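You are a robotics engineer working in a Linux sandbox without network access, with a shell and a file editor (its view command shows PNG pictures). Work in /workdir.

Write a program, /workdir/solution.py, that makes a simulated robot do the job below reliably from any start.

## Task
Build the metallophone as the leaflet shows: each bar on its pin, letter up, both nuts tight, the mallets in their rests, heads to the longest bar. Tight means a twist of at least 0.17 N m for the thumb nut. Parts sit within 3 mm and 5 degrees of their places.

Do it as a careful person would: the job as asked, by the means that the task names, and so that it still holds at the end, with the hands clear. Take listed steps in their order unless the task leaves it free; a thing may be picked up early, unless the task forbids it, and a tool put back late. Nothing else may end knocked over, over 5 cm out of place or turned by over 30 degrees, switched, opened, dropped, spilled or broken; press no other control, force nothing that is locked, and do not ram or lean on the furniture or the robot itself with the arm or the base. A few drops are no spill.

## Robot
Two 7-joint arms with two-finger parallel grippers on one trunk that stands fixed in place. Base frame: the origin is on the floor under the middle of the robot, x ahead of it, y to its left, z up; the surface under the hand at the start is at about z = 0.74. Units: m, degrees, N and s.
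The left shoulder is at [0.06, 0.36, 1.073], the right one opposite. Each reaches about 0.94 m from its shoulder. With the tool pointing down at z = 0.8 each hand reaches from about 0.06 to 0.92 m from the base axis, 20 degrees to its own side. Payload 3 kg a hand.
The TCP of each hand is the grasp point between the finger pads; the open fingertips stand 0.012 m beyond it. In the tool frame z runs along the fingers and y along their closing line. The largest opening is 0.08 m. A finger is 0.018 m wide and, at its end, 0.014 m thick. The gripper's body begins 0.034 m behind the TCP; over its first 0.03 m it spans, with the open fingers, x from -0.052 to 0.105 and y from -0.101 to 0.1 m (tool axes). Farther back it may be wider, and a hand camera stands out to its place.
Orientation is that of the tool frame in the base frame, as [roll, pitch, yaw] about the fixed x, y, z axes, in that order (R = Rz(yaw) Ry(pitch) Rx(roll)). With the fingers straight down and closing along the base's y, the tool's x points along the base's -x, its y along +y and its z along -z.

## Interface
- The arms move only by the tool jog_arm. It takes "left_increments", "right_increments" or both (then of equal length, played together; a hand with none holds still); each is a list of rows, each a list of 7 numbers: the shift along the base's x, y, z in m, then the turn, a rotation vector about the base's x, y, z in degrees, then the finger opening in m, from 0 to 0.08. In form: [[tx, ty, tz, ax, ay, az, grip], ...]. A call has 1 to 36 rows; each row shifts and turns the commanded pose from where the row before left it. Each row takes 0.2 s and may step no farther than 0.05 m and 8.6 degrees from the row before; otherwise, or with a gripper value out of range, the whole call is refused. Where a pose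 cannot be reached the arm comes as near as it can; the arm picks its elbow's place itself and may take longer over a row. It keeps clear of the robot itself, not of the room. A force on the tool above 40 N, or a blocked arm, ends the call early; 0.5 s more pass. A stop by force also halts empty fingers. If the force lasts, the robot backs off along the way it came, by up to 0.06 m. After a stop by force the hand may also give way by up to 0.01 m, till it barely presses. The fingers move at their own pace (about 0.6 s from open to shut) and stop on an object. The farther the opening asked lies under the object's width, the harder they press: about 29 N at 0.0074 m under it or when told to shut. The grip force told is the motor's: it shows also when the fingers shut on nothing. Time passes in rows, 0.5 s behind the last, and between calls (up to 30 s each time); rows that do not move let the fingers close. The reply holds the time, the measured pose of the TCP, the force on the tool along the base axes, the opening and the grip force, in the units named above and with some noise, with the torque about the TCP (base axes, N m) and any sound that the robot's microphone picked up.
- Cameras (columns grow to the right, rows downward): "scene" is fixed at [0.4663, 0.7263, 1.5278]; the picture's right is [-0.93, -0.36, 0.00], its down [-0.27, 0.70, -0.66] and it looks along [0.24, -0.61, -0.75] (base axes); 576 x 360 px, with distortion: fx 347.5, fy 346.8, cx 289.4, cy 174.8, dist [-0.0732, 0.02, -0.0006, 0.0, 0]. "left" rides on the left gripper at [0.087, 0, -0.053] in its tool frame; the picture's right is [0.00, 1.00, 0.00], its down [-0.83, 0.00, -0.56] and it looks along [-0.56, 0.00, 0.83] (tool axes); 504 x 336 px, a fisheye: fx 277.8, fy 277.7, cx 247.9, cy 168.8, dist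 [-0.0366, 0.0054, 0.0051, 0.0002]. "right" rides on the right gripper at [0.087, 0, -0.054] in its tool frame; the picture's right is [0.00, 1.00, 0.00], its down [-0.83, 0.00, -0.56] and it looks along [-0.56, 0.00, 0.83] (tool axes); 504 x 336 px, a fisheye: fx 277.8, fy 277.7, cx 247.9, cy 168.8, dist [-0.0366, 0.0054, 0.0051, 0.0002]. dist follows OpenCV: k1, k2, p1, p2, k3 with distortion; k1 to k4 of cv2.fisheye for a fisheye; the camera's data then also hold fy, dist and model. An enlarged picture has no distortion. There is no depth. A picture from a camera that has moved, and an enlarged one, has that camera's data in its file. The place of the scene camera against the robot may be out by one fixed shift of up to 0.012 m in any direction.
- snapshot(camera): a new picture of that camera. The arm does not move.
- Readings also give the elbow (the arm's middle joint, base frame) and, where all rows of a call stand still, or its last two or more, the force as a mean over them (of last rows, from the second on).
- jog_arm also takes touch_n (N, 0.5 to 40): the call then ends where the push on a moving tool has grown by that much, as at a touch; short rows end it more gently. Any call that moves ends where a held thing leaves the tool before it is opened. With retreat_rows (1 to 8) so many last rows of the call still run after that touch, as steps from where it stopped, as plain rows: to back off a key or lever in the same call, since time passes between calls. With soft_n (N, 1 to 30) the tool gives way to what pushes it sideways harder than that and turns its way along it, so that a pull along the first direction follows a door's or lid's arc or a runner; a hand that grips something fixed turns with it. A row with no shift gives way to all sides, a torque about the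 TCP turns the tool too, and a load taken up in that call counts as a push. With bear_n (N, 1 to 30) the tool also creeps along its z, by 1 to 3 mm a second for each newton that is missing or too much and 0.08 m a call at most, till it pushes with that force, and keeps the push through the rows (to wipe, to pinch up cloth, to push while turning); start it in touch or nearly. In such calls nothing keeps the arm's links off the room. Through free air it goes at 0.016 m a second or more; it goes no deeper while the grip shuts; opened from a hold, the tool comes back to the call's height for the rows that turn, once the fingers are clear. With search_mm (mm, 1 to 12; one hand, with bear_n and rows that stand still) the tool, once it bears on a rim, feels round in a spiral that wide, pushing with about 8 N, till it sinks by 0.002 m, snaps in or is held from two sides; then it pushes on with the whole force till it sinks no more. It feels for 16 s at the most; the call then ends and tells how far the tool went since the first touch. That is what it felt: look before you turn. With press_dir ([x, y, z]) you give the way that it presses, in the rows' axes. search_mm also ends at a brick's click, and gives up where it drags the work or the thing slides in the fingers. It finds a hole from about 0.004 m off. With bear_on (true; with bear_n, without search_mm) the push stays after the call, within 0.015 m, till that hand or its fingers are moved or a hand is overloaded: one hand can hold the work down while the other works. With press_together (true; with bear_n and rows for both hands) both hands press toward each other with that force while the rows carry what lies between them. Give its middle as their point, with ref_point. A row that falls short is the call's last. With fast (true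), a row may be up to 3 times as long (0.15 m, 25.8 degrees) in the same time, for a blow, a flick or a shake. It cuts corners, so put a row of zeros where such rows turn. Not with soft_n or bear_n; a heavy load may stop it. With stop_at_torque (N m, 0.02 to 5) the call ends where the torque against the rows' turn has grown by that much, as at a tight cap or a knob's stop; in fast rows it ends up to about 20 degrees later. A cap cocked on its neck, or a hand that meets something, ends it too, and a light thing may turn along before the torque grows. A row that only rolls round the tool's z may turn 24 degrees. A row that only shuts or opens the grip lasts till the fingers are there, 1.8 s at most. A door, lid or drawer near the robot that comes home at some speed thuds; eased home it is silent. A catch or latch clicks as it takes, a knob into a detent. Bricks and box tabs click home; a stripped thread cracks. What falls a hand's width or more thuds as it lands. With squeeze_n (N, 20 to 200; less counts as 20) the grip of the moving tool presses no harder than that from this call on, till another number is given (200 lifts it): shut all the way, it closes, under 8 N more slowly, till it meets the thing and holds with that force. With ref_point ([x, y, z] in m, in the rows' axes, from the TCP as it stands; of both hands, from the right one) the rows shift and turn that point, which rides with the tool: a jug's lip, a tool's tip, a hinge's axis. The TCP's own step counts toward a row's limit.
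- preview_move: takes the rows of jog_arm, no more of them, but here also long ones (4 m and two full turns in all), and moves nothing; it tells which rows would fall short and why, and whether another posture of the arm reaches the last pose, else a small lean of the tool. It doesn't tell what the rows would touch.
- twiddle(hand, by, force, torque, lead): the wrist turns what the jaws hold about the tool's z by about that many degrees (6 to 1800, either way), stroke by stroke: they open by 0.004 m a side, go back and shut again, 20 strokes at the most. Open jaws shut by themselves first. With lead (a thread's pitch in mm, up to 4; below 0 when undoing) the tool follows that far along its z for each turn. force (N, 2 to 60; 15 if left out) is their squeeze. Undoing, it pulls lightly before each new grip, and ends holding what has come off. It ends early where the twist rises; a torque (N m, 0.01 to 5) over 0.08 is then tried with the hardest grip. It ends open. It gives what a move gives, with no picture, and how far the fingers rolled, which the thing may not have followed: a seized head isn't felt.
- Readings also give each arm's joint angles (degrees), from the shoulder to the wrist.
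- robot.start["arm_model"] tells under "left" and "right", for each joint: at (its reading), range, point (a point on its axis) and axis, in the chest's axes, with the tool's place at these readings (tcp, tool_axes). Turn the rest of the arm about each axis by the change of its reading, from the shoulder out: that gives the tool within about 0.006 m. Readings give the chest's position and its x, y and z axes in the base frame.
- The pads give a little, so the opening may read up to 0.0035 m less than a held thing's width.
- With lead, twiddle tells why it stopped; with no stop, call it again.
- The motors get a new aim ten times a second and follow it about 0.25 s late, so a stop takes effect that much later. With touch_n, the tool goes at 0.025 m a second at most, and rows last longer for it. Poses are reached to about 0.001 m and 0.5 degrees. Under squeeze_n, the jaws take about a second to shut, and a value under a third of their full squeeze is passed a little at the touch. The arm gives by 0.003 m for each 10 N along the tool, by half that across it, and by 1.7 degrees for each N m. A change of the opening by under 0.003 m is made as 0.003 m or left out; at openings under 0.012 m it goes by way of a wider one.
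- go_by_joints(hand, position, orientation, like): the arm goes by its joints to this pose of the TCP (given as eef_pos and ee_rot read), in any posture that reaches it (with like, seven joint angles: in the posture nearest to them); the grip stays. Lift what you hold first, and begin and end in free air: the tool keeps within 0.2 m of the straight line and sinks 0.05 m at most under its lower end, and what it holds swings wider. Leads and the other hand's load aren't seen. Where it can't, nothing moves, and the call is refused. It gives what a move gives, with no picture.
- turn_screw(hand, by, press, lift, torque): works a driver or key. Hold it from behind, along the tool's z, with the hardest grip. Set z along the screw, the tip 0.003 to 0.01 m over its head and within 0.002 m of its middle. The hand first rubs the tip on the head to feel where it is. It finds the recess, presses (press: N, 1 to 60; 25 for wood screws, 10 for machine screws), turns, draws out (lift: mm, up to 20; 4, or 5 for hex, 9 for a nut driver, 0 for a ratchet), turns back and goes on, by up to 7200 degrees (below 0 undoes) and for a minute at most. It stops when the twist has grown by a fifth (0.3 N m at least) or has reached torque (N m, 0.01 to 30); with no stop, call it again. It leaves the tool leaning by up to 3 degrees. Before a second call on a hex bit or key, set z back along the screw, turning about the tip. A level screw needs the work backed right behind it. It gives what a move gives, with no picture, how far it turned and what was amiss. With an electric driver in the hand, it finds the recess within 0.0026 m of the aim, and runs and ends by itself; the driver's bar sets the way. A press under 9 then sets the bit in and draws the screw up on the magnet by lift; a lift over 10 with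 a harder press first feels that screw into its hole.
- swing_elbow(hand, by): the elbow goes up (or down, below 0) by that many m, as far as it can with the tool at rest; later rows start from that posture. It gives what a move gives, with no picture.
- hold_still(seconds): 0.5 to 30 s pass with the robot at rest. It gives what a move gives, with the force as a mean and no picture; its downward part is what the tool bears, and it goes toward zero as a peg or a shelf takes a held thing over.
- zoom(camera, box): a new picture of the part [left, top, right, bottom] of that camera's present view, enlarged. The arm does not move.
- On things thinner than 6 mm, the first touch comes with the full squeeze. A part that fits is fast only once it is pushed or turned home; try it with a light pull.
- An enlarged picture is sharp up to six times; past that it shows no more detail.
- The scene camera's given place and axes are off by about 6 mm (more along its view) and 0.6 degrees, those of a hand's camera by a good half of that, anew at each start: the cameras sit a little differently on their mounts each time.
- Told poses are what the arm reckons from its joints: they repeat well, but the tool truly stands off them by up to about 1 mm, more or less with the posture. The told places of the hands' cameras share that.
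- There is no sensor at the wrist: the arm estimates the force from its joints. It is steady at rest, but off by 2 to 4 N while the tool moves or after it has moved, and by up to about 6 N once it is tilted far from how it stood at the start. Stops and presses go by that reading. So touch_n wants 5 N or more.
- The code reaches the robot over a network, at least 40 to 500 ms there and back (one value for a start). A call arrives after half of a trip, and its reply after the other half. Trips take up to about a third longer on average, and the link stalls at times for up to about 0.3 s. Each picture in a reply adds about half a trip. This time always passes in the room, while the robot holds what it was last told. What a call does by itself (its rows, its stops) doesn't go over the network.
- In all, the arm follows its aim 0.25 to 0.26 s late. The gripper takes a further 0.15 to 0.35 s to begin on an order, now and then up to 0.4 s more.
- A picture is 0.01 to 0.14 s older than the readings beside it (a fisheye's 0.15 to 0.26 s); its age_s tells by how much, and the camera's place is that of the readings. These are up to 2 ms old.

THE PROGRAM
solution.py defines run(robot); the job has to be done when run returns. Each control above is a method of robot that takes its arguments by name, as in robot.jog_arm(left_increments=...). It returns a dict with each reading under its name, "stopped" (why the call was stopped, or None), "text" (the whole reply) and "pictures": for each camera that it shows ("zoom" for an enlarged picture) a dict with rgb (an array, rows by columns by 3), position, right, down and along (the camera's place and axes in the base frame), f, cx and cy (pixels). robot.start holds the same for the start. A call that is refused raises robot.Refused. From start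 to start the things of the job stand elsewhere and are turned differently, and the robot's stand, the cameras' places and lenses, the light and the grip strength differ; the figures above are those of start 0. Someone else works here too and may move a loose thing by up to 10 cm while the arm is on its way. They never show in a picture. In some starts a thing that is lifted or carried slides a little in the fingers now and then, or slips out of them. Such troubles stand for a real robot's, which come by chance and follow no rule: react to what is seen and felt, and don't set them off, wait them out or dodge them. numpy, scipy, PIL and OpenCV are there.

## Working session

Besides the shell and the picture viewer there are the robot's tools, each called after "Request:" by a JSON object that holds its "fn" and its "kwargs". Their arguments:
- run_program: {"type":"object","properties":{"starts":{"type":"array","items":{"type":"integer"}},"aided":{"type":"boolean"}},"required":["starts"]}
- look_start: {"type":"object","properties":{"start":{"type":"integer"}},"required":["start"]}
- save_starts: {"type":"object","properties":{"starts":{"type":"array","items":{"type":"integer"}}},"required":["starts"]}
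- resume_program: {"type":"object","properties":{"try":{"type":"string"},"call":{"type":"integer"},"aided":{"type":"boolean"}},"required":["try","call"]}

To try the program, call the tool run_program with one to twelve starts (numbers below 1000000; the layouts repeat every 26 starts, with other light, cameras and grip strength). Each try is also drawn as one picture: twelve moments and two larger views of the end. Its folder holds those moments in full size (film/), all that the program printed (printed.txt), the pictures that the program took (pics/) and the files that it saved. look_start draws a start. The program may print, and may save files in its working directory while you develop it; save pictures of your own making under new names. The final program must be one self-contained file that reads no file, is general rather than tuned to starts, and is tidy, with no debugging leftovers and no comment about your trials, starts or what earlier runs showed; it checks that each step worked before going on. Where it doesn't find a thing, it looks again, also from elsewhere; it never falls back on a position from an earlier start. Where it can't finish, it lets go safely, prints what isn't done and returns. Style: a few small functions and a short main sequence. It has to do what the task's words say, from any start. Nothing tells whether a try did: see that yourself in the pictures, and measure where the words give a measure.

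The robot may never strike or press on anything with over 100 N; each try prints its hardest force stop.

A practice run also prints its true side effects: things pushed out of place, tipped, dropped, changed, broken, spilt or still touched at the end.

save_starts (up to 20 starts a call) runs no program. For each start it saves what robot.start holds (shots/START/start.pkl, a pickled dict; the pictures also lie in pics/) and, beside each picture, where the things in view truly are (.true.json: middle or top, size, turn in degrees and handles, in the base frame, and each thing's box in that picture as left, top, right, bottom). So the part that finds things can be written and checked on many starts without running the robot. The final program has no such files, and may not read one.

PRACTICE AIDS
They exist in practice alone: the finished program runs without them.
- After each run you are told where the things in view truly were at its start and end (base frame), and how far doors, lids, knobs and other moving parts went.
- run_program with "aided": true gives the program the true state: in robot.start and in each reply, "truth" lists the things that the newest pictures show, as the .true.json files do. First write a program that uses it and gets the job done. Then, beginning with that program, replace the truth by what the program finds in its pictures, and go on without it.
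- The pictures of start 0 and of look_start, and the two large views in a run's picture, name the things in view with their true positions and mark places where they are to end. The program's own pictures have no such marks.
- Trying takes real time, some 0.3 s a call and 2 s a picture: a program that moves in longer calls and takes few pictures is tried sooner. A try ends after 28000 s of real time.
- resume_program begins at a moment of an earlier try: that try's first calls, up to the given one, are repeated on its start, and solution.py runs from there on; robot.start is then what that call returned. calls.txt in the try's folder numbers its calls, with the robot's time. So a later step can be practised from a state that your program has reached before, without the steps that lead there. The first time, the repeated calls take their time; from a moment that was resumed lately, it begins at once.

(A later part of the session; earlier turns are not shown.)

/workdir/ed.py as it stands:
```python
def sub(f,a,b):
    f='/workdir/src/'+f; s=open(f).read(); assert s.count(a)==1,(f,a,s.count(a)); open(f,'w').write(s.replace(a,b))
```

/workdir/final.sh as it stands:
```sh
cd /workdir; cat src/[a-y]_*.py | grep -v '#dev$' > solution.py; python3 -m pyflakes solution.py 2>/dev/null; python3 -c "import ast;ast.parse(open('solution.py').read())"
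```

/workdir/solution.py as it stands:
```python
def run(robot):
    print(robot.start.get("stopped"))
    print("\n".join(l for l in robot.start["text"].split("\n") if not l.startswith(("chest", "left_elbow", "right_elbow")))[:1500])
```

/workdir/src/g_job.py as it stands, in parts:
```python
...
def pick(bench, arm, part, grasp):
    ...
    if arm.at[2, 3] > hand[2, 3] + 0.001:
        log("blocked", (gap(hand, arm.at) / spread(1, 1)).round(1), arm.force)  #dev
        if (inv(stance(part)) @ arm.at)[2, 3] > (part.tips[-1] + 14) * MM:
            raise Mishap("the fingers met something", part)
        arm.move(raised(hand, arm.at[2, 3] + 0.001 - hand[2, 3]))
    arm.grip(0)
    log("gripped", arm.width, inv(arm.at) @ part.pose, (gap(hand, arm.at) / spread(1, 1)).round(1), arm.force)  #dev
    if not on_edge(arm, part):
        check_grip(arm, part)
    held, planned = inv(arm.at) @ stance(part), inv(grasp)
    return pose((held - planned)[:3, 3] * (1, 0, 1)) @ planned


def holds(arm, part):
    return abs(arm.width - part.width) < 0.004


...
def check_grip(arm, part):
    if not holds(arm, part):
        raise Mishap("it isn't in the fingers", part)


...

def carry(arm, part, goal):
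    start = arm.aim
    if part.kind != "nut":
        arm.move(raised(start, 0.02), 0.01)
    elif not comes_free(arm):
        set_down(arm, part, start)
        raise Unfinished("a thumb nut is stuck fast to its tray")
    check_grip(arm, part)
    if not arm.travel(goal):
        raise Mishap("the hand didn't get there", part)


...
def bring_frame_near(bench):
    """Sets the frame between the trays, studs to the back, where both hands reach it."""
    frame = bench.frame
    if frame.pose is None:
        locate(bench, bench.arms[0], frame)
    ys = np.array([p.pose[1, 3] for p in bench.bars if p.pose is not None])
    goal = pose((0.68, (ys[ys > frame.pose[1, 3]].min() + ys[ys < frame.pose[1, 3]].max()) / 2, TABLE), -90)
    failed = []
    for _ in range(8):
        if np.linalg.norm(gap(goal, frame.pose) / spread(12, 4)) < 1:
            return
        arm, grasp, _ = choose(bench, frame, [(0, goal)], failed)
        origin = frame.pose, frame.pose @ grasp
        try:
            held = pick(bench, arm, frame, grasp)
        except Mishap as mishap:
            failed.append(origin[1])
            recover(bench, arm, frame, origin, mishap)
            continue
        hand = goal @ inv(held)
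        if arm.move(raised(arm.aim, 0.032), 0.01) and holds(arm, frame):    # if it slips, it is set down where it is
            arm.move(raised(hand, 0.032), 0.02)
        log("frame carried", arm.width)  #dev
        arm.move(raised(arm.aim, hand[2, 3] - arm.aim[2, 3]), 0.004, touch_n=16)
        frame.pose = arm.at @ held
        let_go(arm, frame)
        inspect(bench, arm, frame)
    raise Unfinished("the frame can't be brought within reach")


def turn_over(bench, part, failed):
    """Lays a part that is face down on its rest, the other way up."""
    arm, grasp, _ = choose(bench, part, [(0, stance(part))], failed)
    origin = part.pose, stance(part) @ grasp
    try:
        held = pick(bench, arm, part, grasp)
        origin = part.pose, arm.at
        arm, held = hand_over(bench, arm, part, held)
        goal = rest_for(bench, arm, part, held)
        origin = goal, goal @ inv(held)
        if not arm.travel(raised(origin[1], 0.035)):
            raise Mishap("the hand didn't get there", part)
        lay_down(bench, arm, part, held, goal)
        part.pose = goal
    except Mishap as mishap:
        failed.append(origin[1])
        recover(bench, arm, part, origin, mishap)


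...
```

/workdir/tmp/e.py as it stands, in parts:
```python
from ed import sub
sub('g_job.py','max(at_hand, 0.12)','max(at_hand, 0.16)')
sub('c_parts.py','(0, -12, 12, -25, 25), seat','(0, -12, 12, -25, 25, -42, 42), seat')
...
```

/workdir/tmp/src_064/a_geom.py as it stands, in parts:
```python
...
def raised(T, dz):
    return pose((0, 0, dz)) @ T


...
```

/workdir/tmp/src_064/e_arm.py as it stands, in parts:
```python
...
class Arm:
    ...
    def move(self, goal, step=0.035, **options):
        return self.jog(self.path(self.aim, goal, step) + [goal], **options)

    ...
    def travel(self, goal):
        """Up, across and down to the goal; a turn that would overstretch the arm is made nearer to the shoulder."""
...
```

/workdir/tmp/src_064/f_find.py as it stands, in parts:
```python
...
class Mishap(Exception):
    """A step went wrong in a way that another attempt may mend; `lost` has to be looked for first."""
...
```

View /workdir/tmp/a.png

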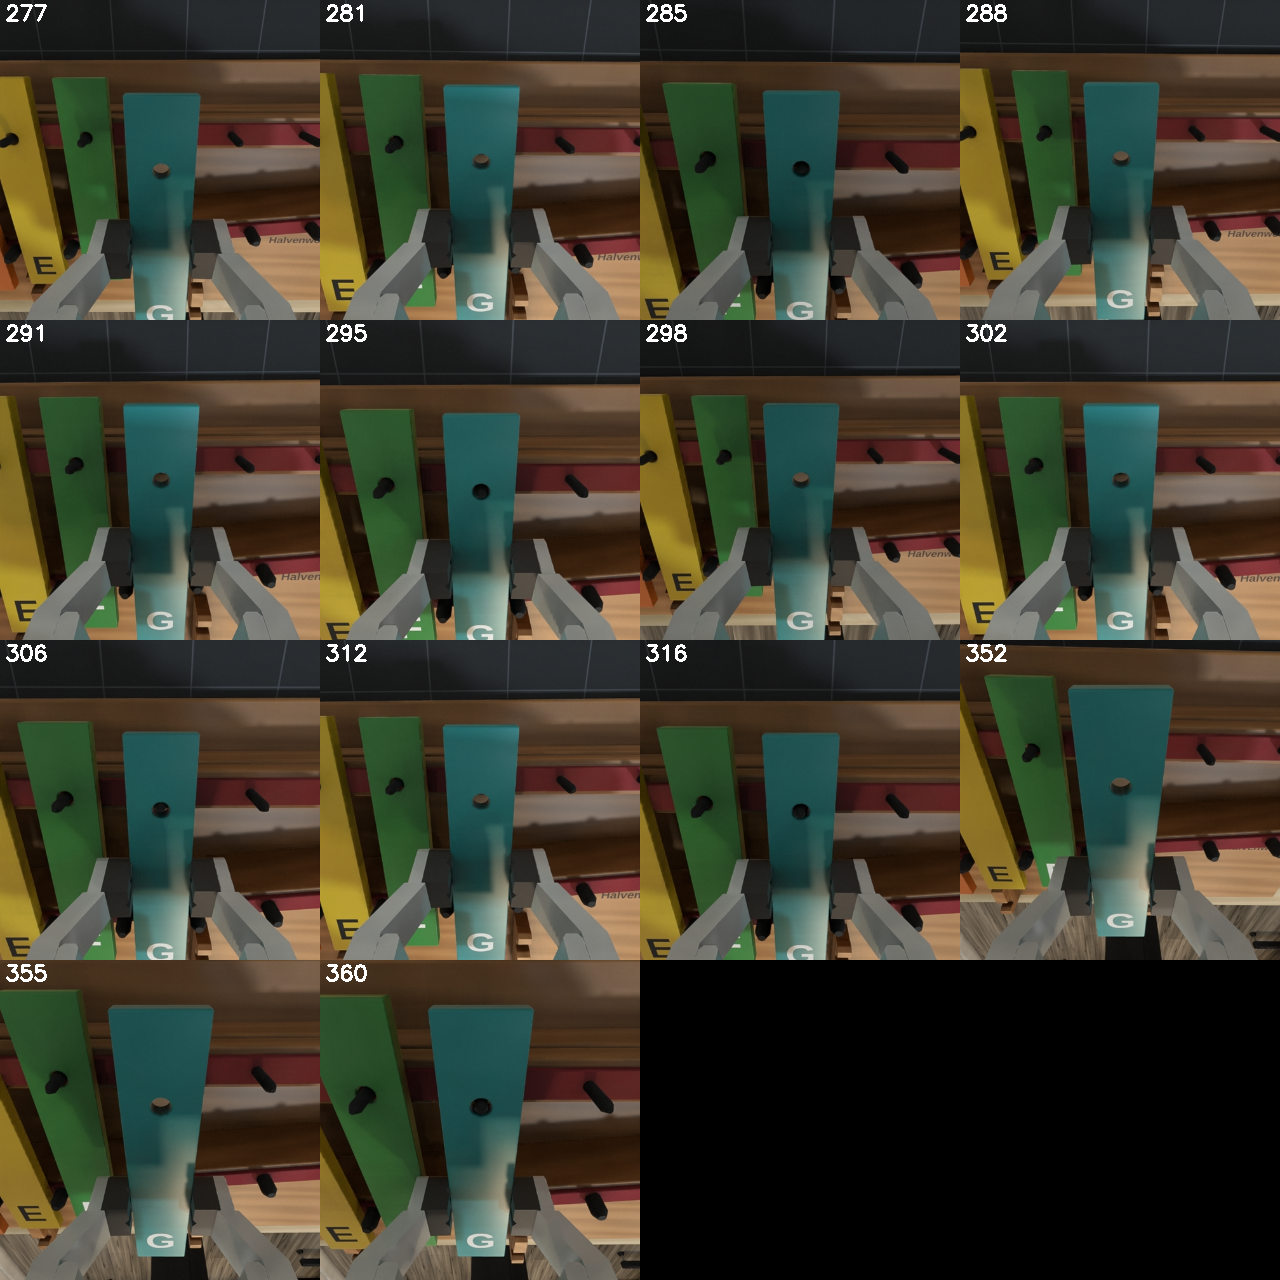

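```bash
cd /workdir && python3 - <<'EOF'
from ed import sub
sub('g_job.py','''    check_grip(arm, part)
    if not arm.travel(goal):
        raise Mishap("the hand didn't get there", part)


def line_up''','''    check_grip(arm, part)
    bring(arm, part, goal)


def line_up''')
sub('g_job.py','''def carry(arm, part, goal):
''','''def bring(arm, part, goal):
    if not arm.travel(goal):
        raise Mishap("the hand didn't get there" if holds(arm, part) else "it slipped out on the way", part)


def carry(arm, part, goal):
''')
sub('g_job.py','''        if not arm.travel(raised(origin[1], 0.035)):
            raise Mishap("the hand didn't get there", part)
        lay_down''','''        bring(arm, part, raised(origin[1], 0.035))
        lay_down''')
sub('g_job.py','''        arm.move(raised(arm.aim, hand[2, 3] - arm.aim[2, 3]), 0.004, touch_n=16)
''','''        arm.move(raised(arm.aim, hand[2, 3] - 0.003 - arm.aim[2, 3]), 0.003, touch_n=16)
''')
EOF
grep -n "frame carried" runs/04[1-5]*/log.txt | awk '{print $NF}' | sort | uniq -c; grep -h "^[0-9]* t[0-9]* align\|lowered" runs/04[15]*/log.txt | awk '{print $3}' | sort | uniq -c; grep -h MISHAP runs/04[15]*/log.txt | cut -d' ' -f4- | sort | uniq -c
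```

```text
      5 0.0138
     23 0.0139
      4 0.014
      4 0.0141
      1 0.0161
    802 align
    337 lowered
      2 blue bar the hand didn't get there
      1 green bar it isn't in the fingers
      2 green bar the hand didn't get there
      2 keeper strip it isn't where it was
      1 pin rail it isn't in the fingers
      8 pin rail it isn't where it was
      1 purple bar the hand didn't get there
      2 thumb nut it isn't where it was
      1 thumb nut it lies otherwise than it seemed
      2 thumb nut the fingers met something
      1 thumb nut the hand didn't get there
      1 white bar it isn't in the fingers
      1 white bar it isn't where it was
```

```bash
cd /workdir && sh final.sh && wc solution.py && awk 'length>120' solution.py && cat solution.py | head -500
```

```text
 1465  9094 68377 solution.py
"""Builds the metallophone as its leaflet shows, with the two hand cameras as the only sensors of place.

Every part is an edge model that is fitted to pictures. A part's own axes are: x along it (toward
a bar's hole or a mallet's head), z up, origin in the middle of its underside. Poses are 4 x 4
matrices in the base frame, in metres; the drawings of the parts are in millimetres.
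"""
from contextlib import suppress
from itertools import product

import cv2
import numpy as np
from scipy.spatial.transform import Rotation

MM = 1e-3
TABLE = 0.74
UP = np.array([0.0, 0.0, 1.0])


# ---------------------------------------------------------------- poses

def pose(at=(0, 0, 0), yaw=0.0, pitch=0.0, roll=0.0):
    T = np.eye(4)
    T[:3, :3] = Rotation.from_euler("xyz", [roll, pitch, yaw], degrees=True).as_matrix()
    T[:3, 3] = at
    return T


def pose_mm(x=0.0, y=0.0, z=0.0, **turn):
    return pose(np.array([x, y, z]) * MM, **turn)


def twist(step):
    """The pose of a shift and a rotation vector (m, rad)."""
    T = pose(step[:3])
    T[:3, :3] = Rotation.from_rotvec(step[3:]).as_matrix()
    return T


def gap(A, B):
    """The shift and rotation vector that lead from A to B, in A's axes."""
    D = inv(A) @ B
    return np.r_[D[:3, 3], Rotation.from_matrix(D[:3, :3]).as_rotvec()]


def inv(T):
    return np.linalg.inv(T)


def apply(T, points):
    return np.asarray(points) @ T[:3, :3].T + T[:3, 3]


def raised(T, dz):
    return pose((0, 0, dz)) @ T


def yaw_of(T):
    return np.degrees(np.arctan2(T[1, 0], T[0, 0]))


def tilt_of(T):
    return np.degrees(np.arccos(np.clip(T[2, 2], -1, 1)))


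def settled(T):
    """The pose made level, unless it truly leans."""
    return pose(T[:3, 3], yaw_of(T)) if tilt_of(T) < 4 else T


def wrap(angle):
    return (angle + 180) % 360 - 180


def unit(v):
    return v / (np.linalg.norm(v, axis=-1, keepdims=True) + 1e-12)


def spread(mm, degrees):
    """Standard deviations of a pose: three shifts, three turns."""
    return np.r_[np.broadcast_to(mm, 3) * MM, np.radians(np.broadcast_to(degrees, 3))]


# ---------------------------------------------------------------- drawings of the parts

class Model:
    """A part as points along its edges, boxes that make up its bulk, and patches of its paint.

    An edge row holds: place, tangent, radius (of a round body's outline), the normals of the face
    that the edge bounds and of the face beyond it. `paint` tells the colour inside each edge.
    """

    def __init__(self):
        self.rows, self.paint, self.boxes, self.patches = np.zeros((0, 13)), np.zeros(0, object), [], []

    def add(self, paint, place, tangent, radius=0.0, face=(0, 0, 0), beyond=(0, 0, 0)):
        place = np.atleast_2d(place) * MM
        columns = [np.broadcast_to(v, (len(place), n)) for v, n in
                   ((unit(np.asarray(tangent, float)), 3), (radius * MM, 1), (face, 3), (beyond, 3))]
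        self.rows = np.vstack([self.rows, np.hstack([place] + columns)])
        self.paint = np.r_[self.paint, [paint] * len(place)]

    def line(self, paint, a, b, step, **more):
        a, b = np.asarray(a, float), np.asarray(b, float)
        n = max(4, round(np.linalg.norm(b - a) / step))
        self.add(paint, a + np.outer((np.arange(n) + 0.5) / n, b - a), b - a, **more)

    def solid(self, middle, size, yaw=0.0):
        self.boxes.append((pose_mm(*middle, yaw=yaw), np.array(size) * MM / 2))

    def box(self, paint, middle, size, yaw=0.0, step=4.0, flat=False):
        """A box; with `flat`, only the rim of its top."""
        self.solid(middle, size, yaw)
        axes = pose(yaw=yaw)[:3, :3].T
        sides = [(s * axes[i], size[i] / 2, i) for i in range(3) for s in (1, -1)]
        for face, depth, i in sides[4:5] if flat else sides:
            for beyond, width, j in sides:
                if i != j:
                    centre = middle + face * depth + beyond * width
                    half = np.cross(face, beyond) * size[3 - i - j] / 2
                    self.line(paint, centre - half, centre + half, step, face=face, beyond=-face if flat else beyond)

    def circle(self, paint, middle, radius, count=16, rim=None):
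        """A level circle: a hole, or the "top" or "foot" rim of a cylinder."""
        turn = (np.arange(count) + 0.5) * 2 * np.pi / count
        out = np.c_[np.cos(turn), np.sin(turn), 0 * turn]
        face, beyond = {None: (UP, -UP), "top": (UP, out), "foot": (out, -UP)}[rim]
        self.add(paint, middle + radius * out, np.cross(UP, out), face=face, beyond=beyond)

    def rod(self, paint, a, b, radius, step):
        self.line(paint, a, b, step, radius=radius)
        self.line(paint, b, a, step, radius=radius)

    def post(self, paint, x, y, foot, shoulder, tip, radius):
        """An upright cylinder with a tapered tip."""
        self.rod(paint, (x, y, foot), (x, y, shoulder), radius, 2.0)
        self.circle(paint, (x, y, foot), radius, 12, "foot")
        self.solid((x, y, (foot + tip) / 2), (1.4 * radius, 1.4 * radius, tip - foot))

    def ball(self, paint, middle, radius, count=32):
        turn = np.arange(count) * 2 * np.pi / count
        self.add(paint, np.tile(middle, (count, 1)), np.c_[np.cos(turn), np.sin(turn), 0 * turn], radius)
        self.solid(middle, [1.4 * radius] * 3)

    def patch(self, paint, middle, size, weight=1.0, yaw=0.0, margin=4.0):
        """A level patch to search for: for each of its four sides, spots just inside and just outside."""
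        inner, outer = np.maximum(np.array(size) / 2 - margin, 1.5), np.array(size) / 2 + margin
        long, short = np.linspace(-1, 1, 3 + int(size[0] ** 0.5 / 2)) * inner[0], np.array([-1, 0, 1]) * inner[1]
        sides = ([[[(x, s * edge[1], 0) for x in long] for edge in (inner, outer)] for s in (-1, 1)]
                 + [[[(s * edge[0], y, 0) for y in short] for edge in (inner, outer)] for s in (-1, 1)])
        T = pose_mm(*middle, yaw=yaw)
        self.patches.append((paint, T[2, 3], weight, [apply(T, np.array(side) * MM) for side in sides]))

    def solids(self, T):
        return [(T @ box, half) for box, half in self.boxes]

    def join(self, other, T):
        """Takes in another model that stands at T."""
        rows = other.rows.copy()
        for i in (0, 3, 7, 10):
            rows[:, i:i + 3] = rows[:, i:i + 3] @ T[:3, :3].T + T[:3, 3] * (i == 0)
        self.rows, self.paint = np.vstack([self.rows, rows]), np.r_[self.paint, other.paint]
        self.boxes += other.solids(T)

    def edges(self, T, view, hiders=()):
        """The edge points that show in the view: place, outward direction, paint, and whether on the outline."""
        R, eye = T[:3, :3].T, view.eye
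        place, tangent = apply(T, self.rows[:, :3]), self.rows[:, 3:6] @ R
        sight = unit(place - eye)
        out = unit(np.cross(sight, tangent))
        place = place + out * self.rows[:, 6:7]
        shows = view.shows(place, 6) & (np.sum(self.rows[:, 7:10] @ R * sight, 1) <= 0)
        outline = np.sum(self.rows[:, 10:13] @ R * sight, 1) >= 0
        for boxes, margin in ((view.hand, 2.0), (self.solids(T), -0.3), (hiders, 1.0)):
            shows[shows] = ~hidden(place[shows], eye, boxes, margin * MM)
        return place[shows], out[shows], self.paint[shows], outline[shows]


def hidden(points, eye, boxes, margin):
    """Whether the line from `eye` to each point runs through one of the boxes."""
    hit = np.zeros(len(points), bool)
    for T, half in boxes:
        start, ray = (eye - T[:3, 3]) @ T[:3, :3], (points - eye) @ T[:3, :3] + 1e-12
        a, b = (-half - margin - start) / ray, (half + margin - start) / ray
        enter, leave = np.minimum(a, b).max(1), np.maximum(a, b).min(1)
        hit |= (enter < leave) & (enter < 1) & (leave > 0)
    return hit


BARS = dict(red=150.0, orange=141.4, yellow=134.2, green=130.0, teal=122.6, blue=116.0, purple=109.0, white=106.0)
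HOLE = 0.276                    # a bar's hole lies this share of its length from its middle
PITCH, STUD_X, STUD_Y = 38.0, 170.0, 72.0
WALL_Y, WALL_SLOPE = 1.3, 0.091  # the frame's slanting front wall
WALL_YAW = np.degrees(np.arctan(WALL_SLOPE))


def draw_frame():
    """x runs from the longest bar's end to the shortest's, y toward the studs."""
    m = Model()
    m.box("wood", (0, 0, 5), (370, 220, 10), step=8)
    m.box("wood", (0, STUD_Y, 22), (370, 22, 24), step=8)
    m.box("wood", (0, WALL_Y, 27.5), (370, 14, 35), WALL_YAW, step=12, flat=True)
    m.box("felt", (0, WALL_Y, 46.5), (321.3, 10, 3), WALL_YAW, flat=True)
    for x in np.arange(-4, 5) * PITCH:
        m.post("black", x, WALL_Y + WALL_SLOPE * x, 48, 56, 60, 3.9)
    for end in (-1, 1):
        m.solid((end * 179, 35 + end * 8, 25), (12, 70 - end * 16, 30))
        m.solid((end * STUD_X, STUD_Y, 61.5), (4.2, 4.2, 55))
        m.rod("steel", (end * STUD_X, STUD_Y, 50), (end * STUD_X, STUD_Y, 87), 3.0, 2.0)
    for x in (-85, 50):
        m.box("wood", (x, -80, 17), (10, 58.8, 14), step=6)
        for y, width in ((-104.6, 5.5), (-80, 16.7), (-55.4, 5.5)):
            m.box("wood", (x, y, 28), (10, width, 8), flat=True)
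    m.patch("wood", (0, 0, 15), (370, 220), 0.5, margin=14)
    m.patch("felt", (0, WALL_Y, 48), (321, 10), 0.5, WALL_YAW)
    return m


def draw_rail():
    m = Model()
    m.box("wood", (0, 0, 5.4), (312, 18, 10.8))
    m.box("felt", (0, 0, 12.4), (312, 12, 3.2), flat=True)
    for end in (-1, 1):
        m.box("wood", (end * STUD_X, 0, 16.5), (28, 18, 33))
        m.circle("black", (end * STUD_X, 0, 33), 3.75)
        m.patch("wood", (end * STUD_X, 0, 28), (28, 18), 0.2)
    for x in (np.arange(8) - 3.5) * PITCH:
        m.post("black", x, 0, 14, 26, 29.5, 2.0)
    m.patch("felt", (0, 0, 14), (312, 12), 0.6)
    return m


def draw_strip():
    m = Model()
    m.box("walnut", (0, 0, 5), (368, 18, 10))
    for end in (-1, 1):
        m.circle("black", (end * STUD_X, 0, 10), 3.75)
    m.patch("walnut", (0, 0, 10), (368, 18))
    return m


def draw_bar(colour):
    m, length = Model(), BARS[colour]
    m.box(colour, (0, 0, 3), (length, 25, 6), step=3)
    m.circle("hole", (HOLE * length, 0, 6), 3.13)
    m.patch(colour, (0, 0, 6), (length, 25), margin=3.5)
    return m


def draw_nut(collar_up=False):
    """A twelve-sided disc on a collar, which shows only if it is on top."""
    m = Model()
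    m.circle("brass", (0, 0, 13), 12.3, 36, "top")
    m.circle("brass", (0, 0, 3.9), 12.3, 36, "foot")
    m.circle("hole", (0, 0, 13 + 3.9 * collar_up), 3.2)
    m.solid((0, 0, 8.45), (17, 17, 9.1))
    m.patch("brass", (0, 0, 10), (20, 20), margin=5)
    return m


def draw_mallet():
    """The origin lies on the shaft's axis."""
    m = Model()
    m.rod("birch", (-115, 0, 0), (92, 0, 0), 4.0, 4.0)
    m.line("birch", (-115, 2, 3.7), (-115, -2, 3.7), 1.0)
    m.solid((-11.5, 0, 0), (207, 5.6, 5.6))
    m.ball("red", (104, 0, 0), 11.0)
    m.patch("red", (104, 0, 0), (19, 19), 0.6, margin=5)
    m.patch("birch", (-11, 0, 0), (208, 8), 0.4)
    return m


def draw_stud():
    m = Model()
    m.rod("steel", (0, 0, 1), (0, 0, 9.5), 3.05, 1.0)
    m.circle("steel", (0, 0, 0), 3.05, 16, "foot")
    m.circle("steel", (0, 0, 12), 2.0, 16, "top")
    return m


class Part:
    """A part: how it is held, where it belongs on the frame, and where it was last seen.

    Lengths are in mm. The fingertips go down to one of the heights `tips` at one of the places `holds`
    along it, the best first. It is lined up `hover` over its seat. `rest` is a place on the frame that
    both hands reach, `sights` are places along it that want a close look, `turns` leave it looking the same.
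    """

    def __init__(self, name, model, width, tips, holds, seat=None, rest=None, hover=0, sights=(), turns=(0,)):
        self.name, self.model, self.width, self.tips, self.holds = name, model, width * MM, tips, holds
        self.seat, self.rest, self.hover, self.sights, self.turns = seat, rest, hover * MM, sights, turns
        self.kind, self.pose, self.seated, self.face_up = name.split()[-1], None, False, True
        self.middle = model.boxes[0][0]
        self.sure = 0.4 if self.kind in ("frame", "strip") else 0.5     # the least support of a true fit


def list_parts():
    """In the leaflet's order."""
    on_rests, ends = pose_mm(0, -80, 32), (-STUD_X, STUD_X)
    parts = [Part("pin rail", draw_rail(), 18, (-6, 0.5), (19, -19, 57, -57, 95, -95), pose_mm(0, STUD_Y, 34),
                  on_rests, 61, turns=(0, 180))]
    for i, (colour, length) in enumerate(BARS.items()):
        seat = pose_mm((i - 3.5) * PITCH, STUD_Y - HOLE * length, 48, yaw=90)
        parts.append(Part(colour + " bar", draw_bar(colour), 25, (-1, 1.5, 2.8), (0, -12, 12, -25, 25, -42, 42), seat,
                          pose_mm(125, -78, 10, yaw=90), 20))
    parts.append(Part("keeper strip", draw_strip(), 18, (-6, 0.5, 4), (0, -30, 30, -60, 60), pose_mm(0, STUD_Y, 67),
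                      on_rests, 28, ends, (0, 180)))
    for x in ends:
        parts.append(Part("thumb nut", draw_nut(), 24.5, (3.2, 8.5), (0,), pose_mm(x, STUD_Y, 77),
                          pose_mm(120, -65, 10), 22, turns=range(0, 360, 30)))
    for y in (-65, -95):
        seat = pose_mm(0, y, 28, yaw=180)
        parts.append(Part("mallet", draw_mallet(), 8, (-10, -3.5), (30, 10, -10, -25, 55), seat, seat, 14, (104,)))
    return parts


# ---------------------------------------------------------------- pictures

# log(R/G), log(B/G) and log brightness
PAINTS = dict(red=(1.02, -0.12, 4.15), orange=(0.6, -0.74, 4.45), yellow=(0.19, -1.12, 4.55), green=(-0.59, -0.65, 4.3),
              teal=(-0.83, -0.05, 4.45), blue=(-0.3, 0.52, 4.3), purple=(0.47, 0.65, 4.5), white=(0.065, -0.125, 5.1),
              wood=(0.4, -0.53, 4.4), felt=(0.82, -0.04, 4.0), walnut=(0.29, -0.22, 3.75), birch=(0.13, -0.26, 4.8),
              brass=(0.27, -1.08, 4.25), black=(0.05, 0.0, 3.2), grey=(0.0, 0.01, 4.1))
GLOSS = dict(brass=[(0.03, -0.75, 5.25), (0.0, -0.04, 5.7)], walnut=[(0.19, -0.13, 3.85)])    # mirroring the light
STRAY = spread(1, 0.1)   # how far the arm stands off its told pose


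class Camera:
    """What is learnt about a camera: how it sits on its mount against the place that is told, and its colour cast."""

    def __init__(self):
        self.mount, self.cast = np.eye(4), np.zeros(3)

    def balance(self, views):
        """Shifts the cast till the table, the frame and the trays in the views have their known colours."""
        tints = np.vstack([view.tints[:220:4, 100:400:4].reshape(-1, 3) for view in views])
        for _ in range(12):
            weights = {paint: likeness(tints - self.cast, PAINTS[paint]) ** 3 for paint in ("birch", "wood", "grey")}
            self.cast = np.mean([w @ (tints - PAINTS[paint]) / w.sum() for paint, w in weights.items()], 0)


def likeness(tints, paint):
    """How much each tint looks like the paint (0 to 1); hue counts most, as gloss pales a colour."""
    u, v, _ = paint
    du, dv, light = np.moveaxis(tints - paint, -1, 0)
    depth = np.hypot(u, v)
    paler = (du * u + dv * v) / depth / max(0.085, 0.35 * depth)
    hue = (du * v - dv * u) / depth / max(0.085, 0.17 * depth)
    return (1 / (1 + paler ** 2 + hue ** 2 + (light / 0.6) ** 2)).astype(np.float32)


def told_pose(picture):
    T = pose(picture["position"])
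    T[:3, :3] = Rotation.from_matrix(np.array([picture["right"], picture["down"], picture["along"]]).T).as_matrix()
    return T


def project(lens, T, points):
    q, centre = (points - T[:3, 3]) @ T[:3, :3], np.array([lens["cx"], lens["cy"]])
    if lens.get("model") == "fisheye":
        centre = centre - 0.5   # it is counted from the picture's corner, not from the middle of the first pixel
        side = np.hypot(q[..., 0], q[..., 1]) + 1e-12
        angle = np.arctan2(side, q[..., 2])
        scale = angle * np.polyval([*lens["dist"][::-1], 1], angle ** 2) / side
    else:
        scale = 1 / np.maximum(q[..., 2], 1e-6)
    return q[..., :2] * scale[..., None] * (lens["f"], lens.get("fy", lens["f"])) + centre


class View:
    """One picture, with the boxes of the hand that stand in it; `stray` is how the arm stood off its told pose."""

    def __init__(self, picture, camera, hand=()):
        self.lens, self.camera, self.hand, self.told = picture, camera, list(hand), told_pose(picture)
        self.rgb = cv2.GaussianBlur(picture["rgb"].astype(np.float32), (0, 0), 0.7)
        r, g, b = np.moveaxis(np.log(cv2.GaussianBlur(self.rgb, (0, 0), 0.8) + 4), 2, 0)
        self.tints, self.likenesses, self.stray = np.dstack([r - g, b - g, (r + g + b) / 3]), {}, np.eye(4)

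    @property
    def pose(self):
        return self.told @ self.camera.mount @ self.stray

    @property
    def eye(self):
        return self.pose[:3, 3]

    def pixels(self, points):
        return project(self.lens, self.pose, points)

    def shows(self, points, border=3):
        uv = self.pixels(points)
        return np.all((uv > border) & (uv < np.array(self.rgb.shape[1::-1]) - 1 - border), -1)

    def read(self, image, points):
        """The image's values at a two-dimensional array of points."""
        uv = self.pixels(points).astype(np.float32)
        return cv2.remap(image, uv[..., 0], uv[..., 1], cv2.INTER_LINEAR, borderMode=cv2.BORDER_REPLICATE)

    def likeness(self, paint):
        if paint not in self.likenesses:
            looks = [PAINTS[paint]] + GLOSS.get(paint, [])
            self.likenesses[paint] = np.max([likeness(self.tints - self.camera.cast, look) for look in looks], 0)
        return self.likenesses[paint]


def find_edges(view, model, T, reach, hiders=()):
    """Looks across each of the model's edges for the nearest strong step in colour; from afar, for its paint's end.

    Gives the edge points, their outward directions, how far out the step lies, how clear it is
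    (0 to 1) and the size of a pixel there.
    """
    place, out, paint, outline = model.edges(T, view, hiders)
    by_paint = reach > 2 * MM
    keep = outline & np.isin(paint, list(PAINTS)) if by_paint else slice(None)
    place, out, paint = place[keep], out[keep], paint[keep]
    if not len(place):
        return place, out, np.zeros(0), np.zeros(0), np.zeros(0)
    pixel = 1e-5 / np.linalg.norm(view.pixels(place + 1e-5 * out) - view.pixels(place), axis=1)
    span = np.maximum(reach, 1.5 * pixel)
    count = int(np.clip(np.median(span / pixel) * 2, 4, 24))
    ticks = np.arange(-count - 1, count + 2) / count
    across = place[:, None] + (ticks * span[:, None])[..., None] * out[:, None]
    lever = (np.maximum(pixel * (1 + by_paint), span / count)[:, None] * out)[:, None]
    along = (np.cross(out, unit(place - view.eye)) * 1.5 * pixel[:, None])[:, None]

    def fall(image, rows=slice(None)):
        return sum(view.read(image, (across + k * along - lever)[rows])
                   - view.read(image, (across + k * along + lever)[rows]) for k in range(-2, 3)) / 5

    if by_paint:
        strength = np.zeros(across.shape[:2])
        for name in set(paint):
            strength[paint == name] = 70 * np.maximum(fall(view.likeness(name), paint == name), 0)
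    else:
        strength = np.linalg.norm(fall(view.rgb), axis=2)
    before, here, after = strength[:, :-2], strength[:, 1:-1], strength[:, 2:]
    merit = np.where((here >= before) & (here >= after), here / (here + 25) * np.exp(-ticks[1:-1] ** 2), 0)
    best = np.arange(len(place)), merit.argmax(1)
    bend = np.minimum(before[best] - 2 * here[best] + after[best], -1e-6)
    offset = (ticks[1:-1][best[1]] + np.clip((before[best] - after[best]) / bend / 2, -1, 1) / count) * span
    grain = 10 if by_paint else 3.5 + view.read(view.rgb, place[None])[0].mean(1) / 20
    clear = np.where(merit[best] > 0, here[best] ** 2 / (here[best] ** 2 + grain ** 2), 0)
    return place, out, offset, clear, pixel


def leverage(T, place, out):
    """How far each edge point moves outward for a small shift or turn of T in its own axes."""
    return np.hstack([out @ T[:3, :3], np.cross(place - T[:3, 3], out) @ T[:3, :3]])


def fit(items, views, reach, hiders=(), camera=None):
    """Fits the poses of items (model, guess, spread) to the views, and with them the mount of `camera`.

    The guesses may be out by `reach` (mm). The arm strays the more, the farther it is from its pose in the last view.
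    """
    away = [np.linalg.norm(gap(view.told, views[-1].told) / spread(150, 45)) for view in views]
    strays = [STRAY * share for share in np.clip(away, 0.01, 1)]
    guesses = [guess for _, guess, _ in items] + [np.eye(4)] * len(views) + ([camera.mount] if camera else [])
    firmness = np.concatenate([s for _, _, s in items] + strays + ([spread(5, 0.5)] if camera else [])) ** -2
    poses = guesses
    for reach in [reach * MM] + [r * MM for r in (14, 9, 6, 4, 3, 2, 1.4, 0.9, 0.6) if r <= reach]:
        rows, offsets, weights, scatter = [], [], [], []
        for j, view in enumerate(views, len(items)):
            view.stray = poses[j]
            for i, (model, _, _) in enumerate(items):
                place, out, offset, clear, pixel = find_edges(view, model, poses[i], reach, hiders)
                row = np.zeros((len(place), len(poses), 6))
                row[:, i] = leverage(poses[i], place, out)
                row[:, [j, -1 if camera else j]] = -leverage(view.pose, place, out)[:, None]
                rows.append(row.reshape(-1, len(firmness)))
                offsets.append(offset)
                weights.append(clear / (0.2 * MM + reach / 3 + pixel) ** 2)
                scatter.append(np.maximum(reach / 4, pixel / 2))
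        rows, offsets, weights, scatter = map(np.concatenate, (rows, offsets, weights, scatter))
        back = np.concatenate([gap(T, guess) for T, guess in zip(poses, guesses)])
        step = np.zeros(len(firmness))
        for slack in (4, 2, 1, 1, 1):
            weighted = rows.T * weights / (1 + ((offsets - rows @ step) / scatter / slack) ** 2) ** 2
            step = np.linalg.solve(weighted @ rows + np.diag(firmness), weighted @ offsets + firmness * back)
        poses = [T @ twist(s) for T, s in zip(poses, step.reshape(-1, 6))]
        if camera:
            camera.mount = poses[-1]
    return poses[:len(items)]


def support(model, T, views, hiders=()):
    """The share of the model's visible edges that the views bear out; its ends count as much as its sides."""
    found = [find_edges(view, model, T, 1.5 * MM, hiders)[1:] for view in views]
    out, offset, clear, pixel = map(np.concatenate, zip(*found))
    if len(pixel) < 15:
        return 0.0
    weight = 1 / (0.2 * MM + pixel) / np.mean(1 / (0.2 * MM + pixel))
    borne = weight * (np.abs(offset) < 0.25 * MM + 0.6 * pixel) * np.clip(3 * clear - 0.5, 0, 1)
    ends = np.abs(out @ T[:3, 0]) > np.abs(out @ T[:3, 1])
    return (borne.mean() + min((borne[k].sum() + 3 * borne.mean()) / (weight[k].sum() + 3) for k in (ends, ~ends))) / 2


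def plan(views, paint, cells):
    """How much each of a grid of points looks like the paint, mostly as seen from above it."""
    total, weight = 0.0, 1e-4
    for view in views:
```

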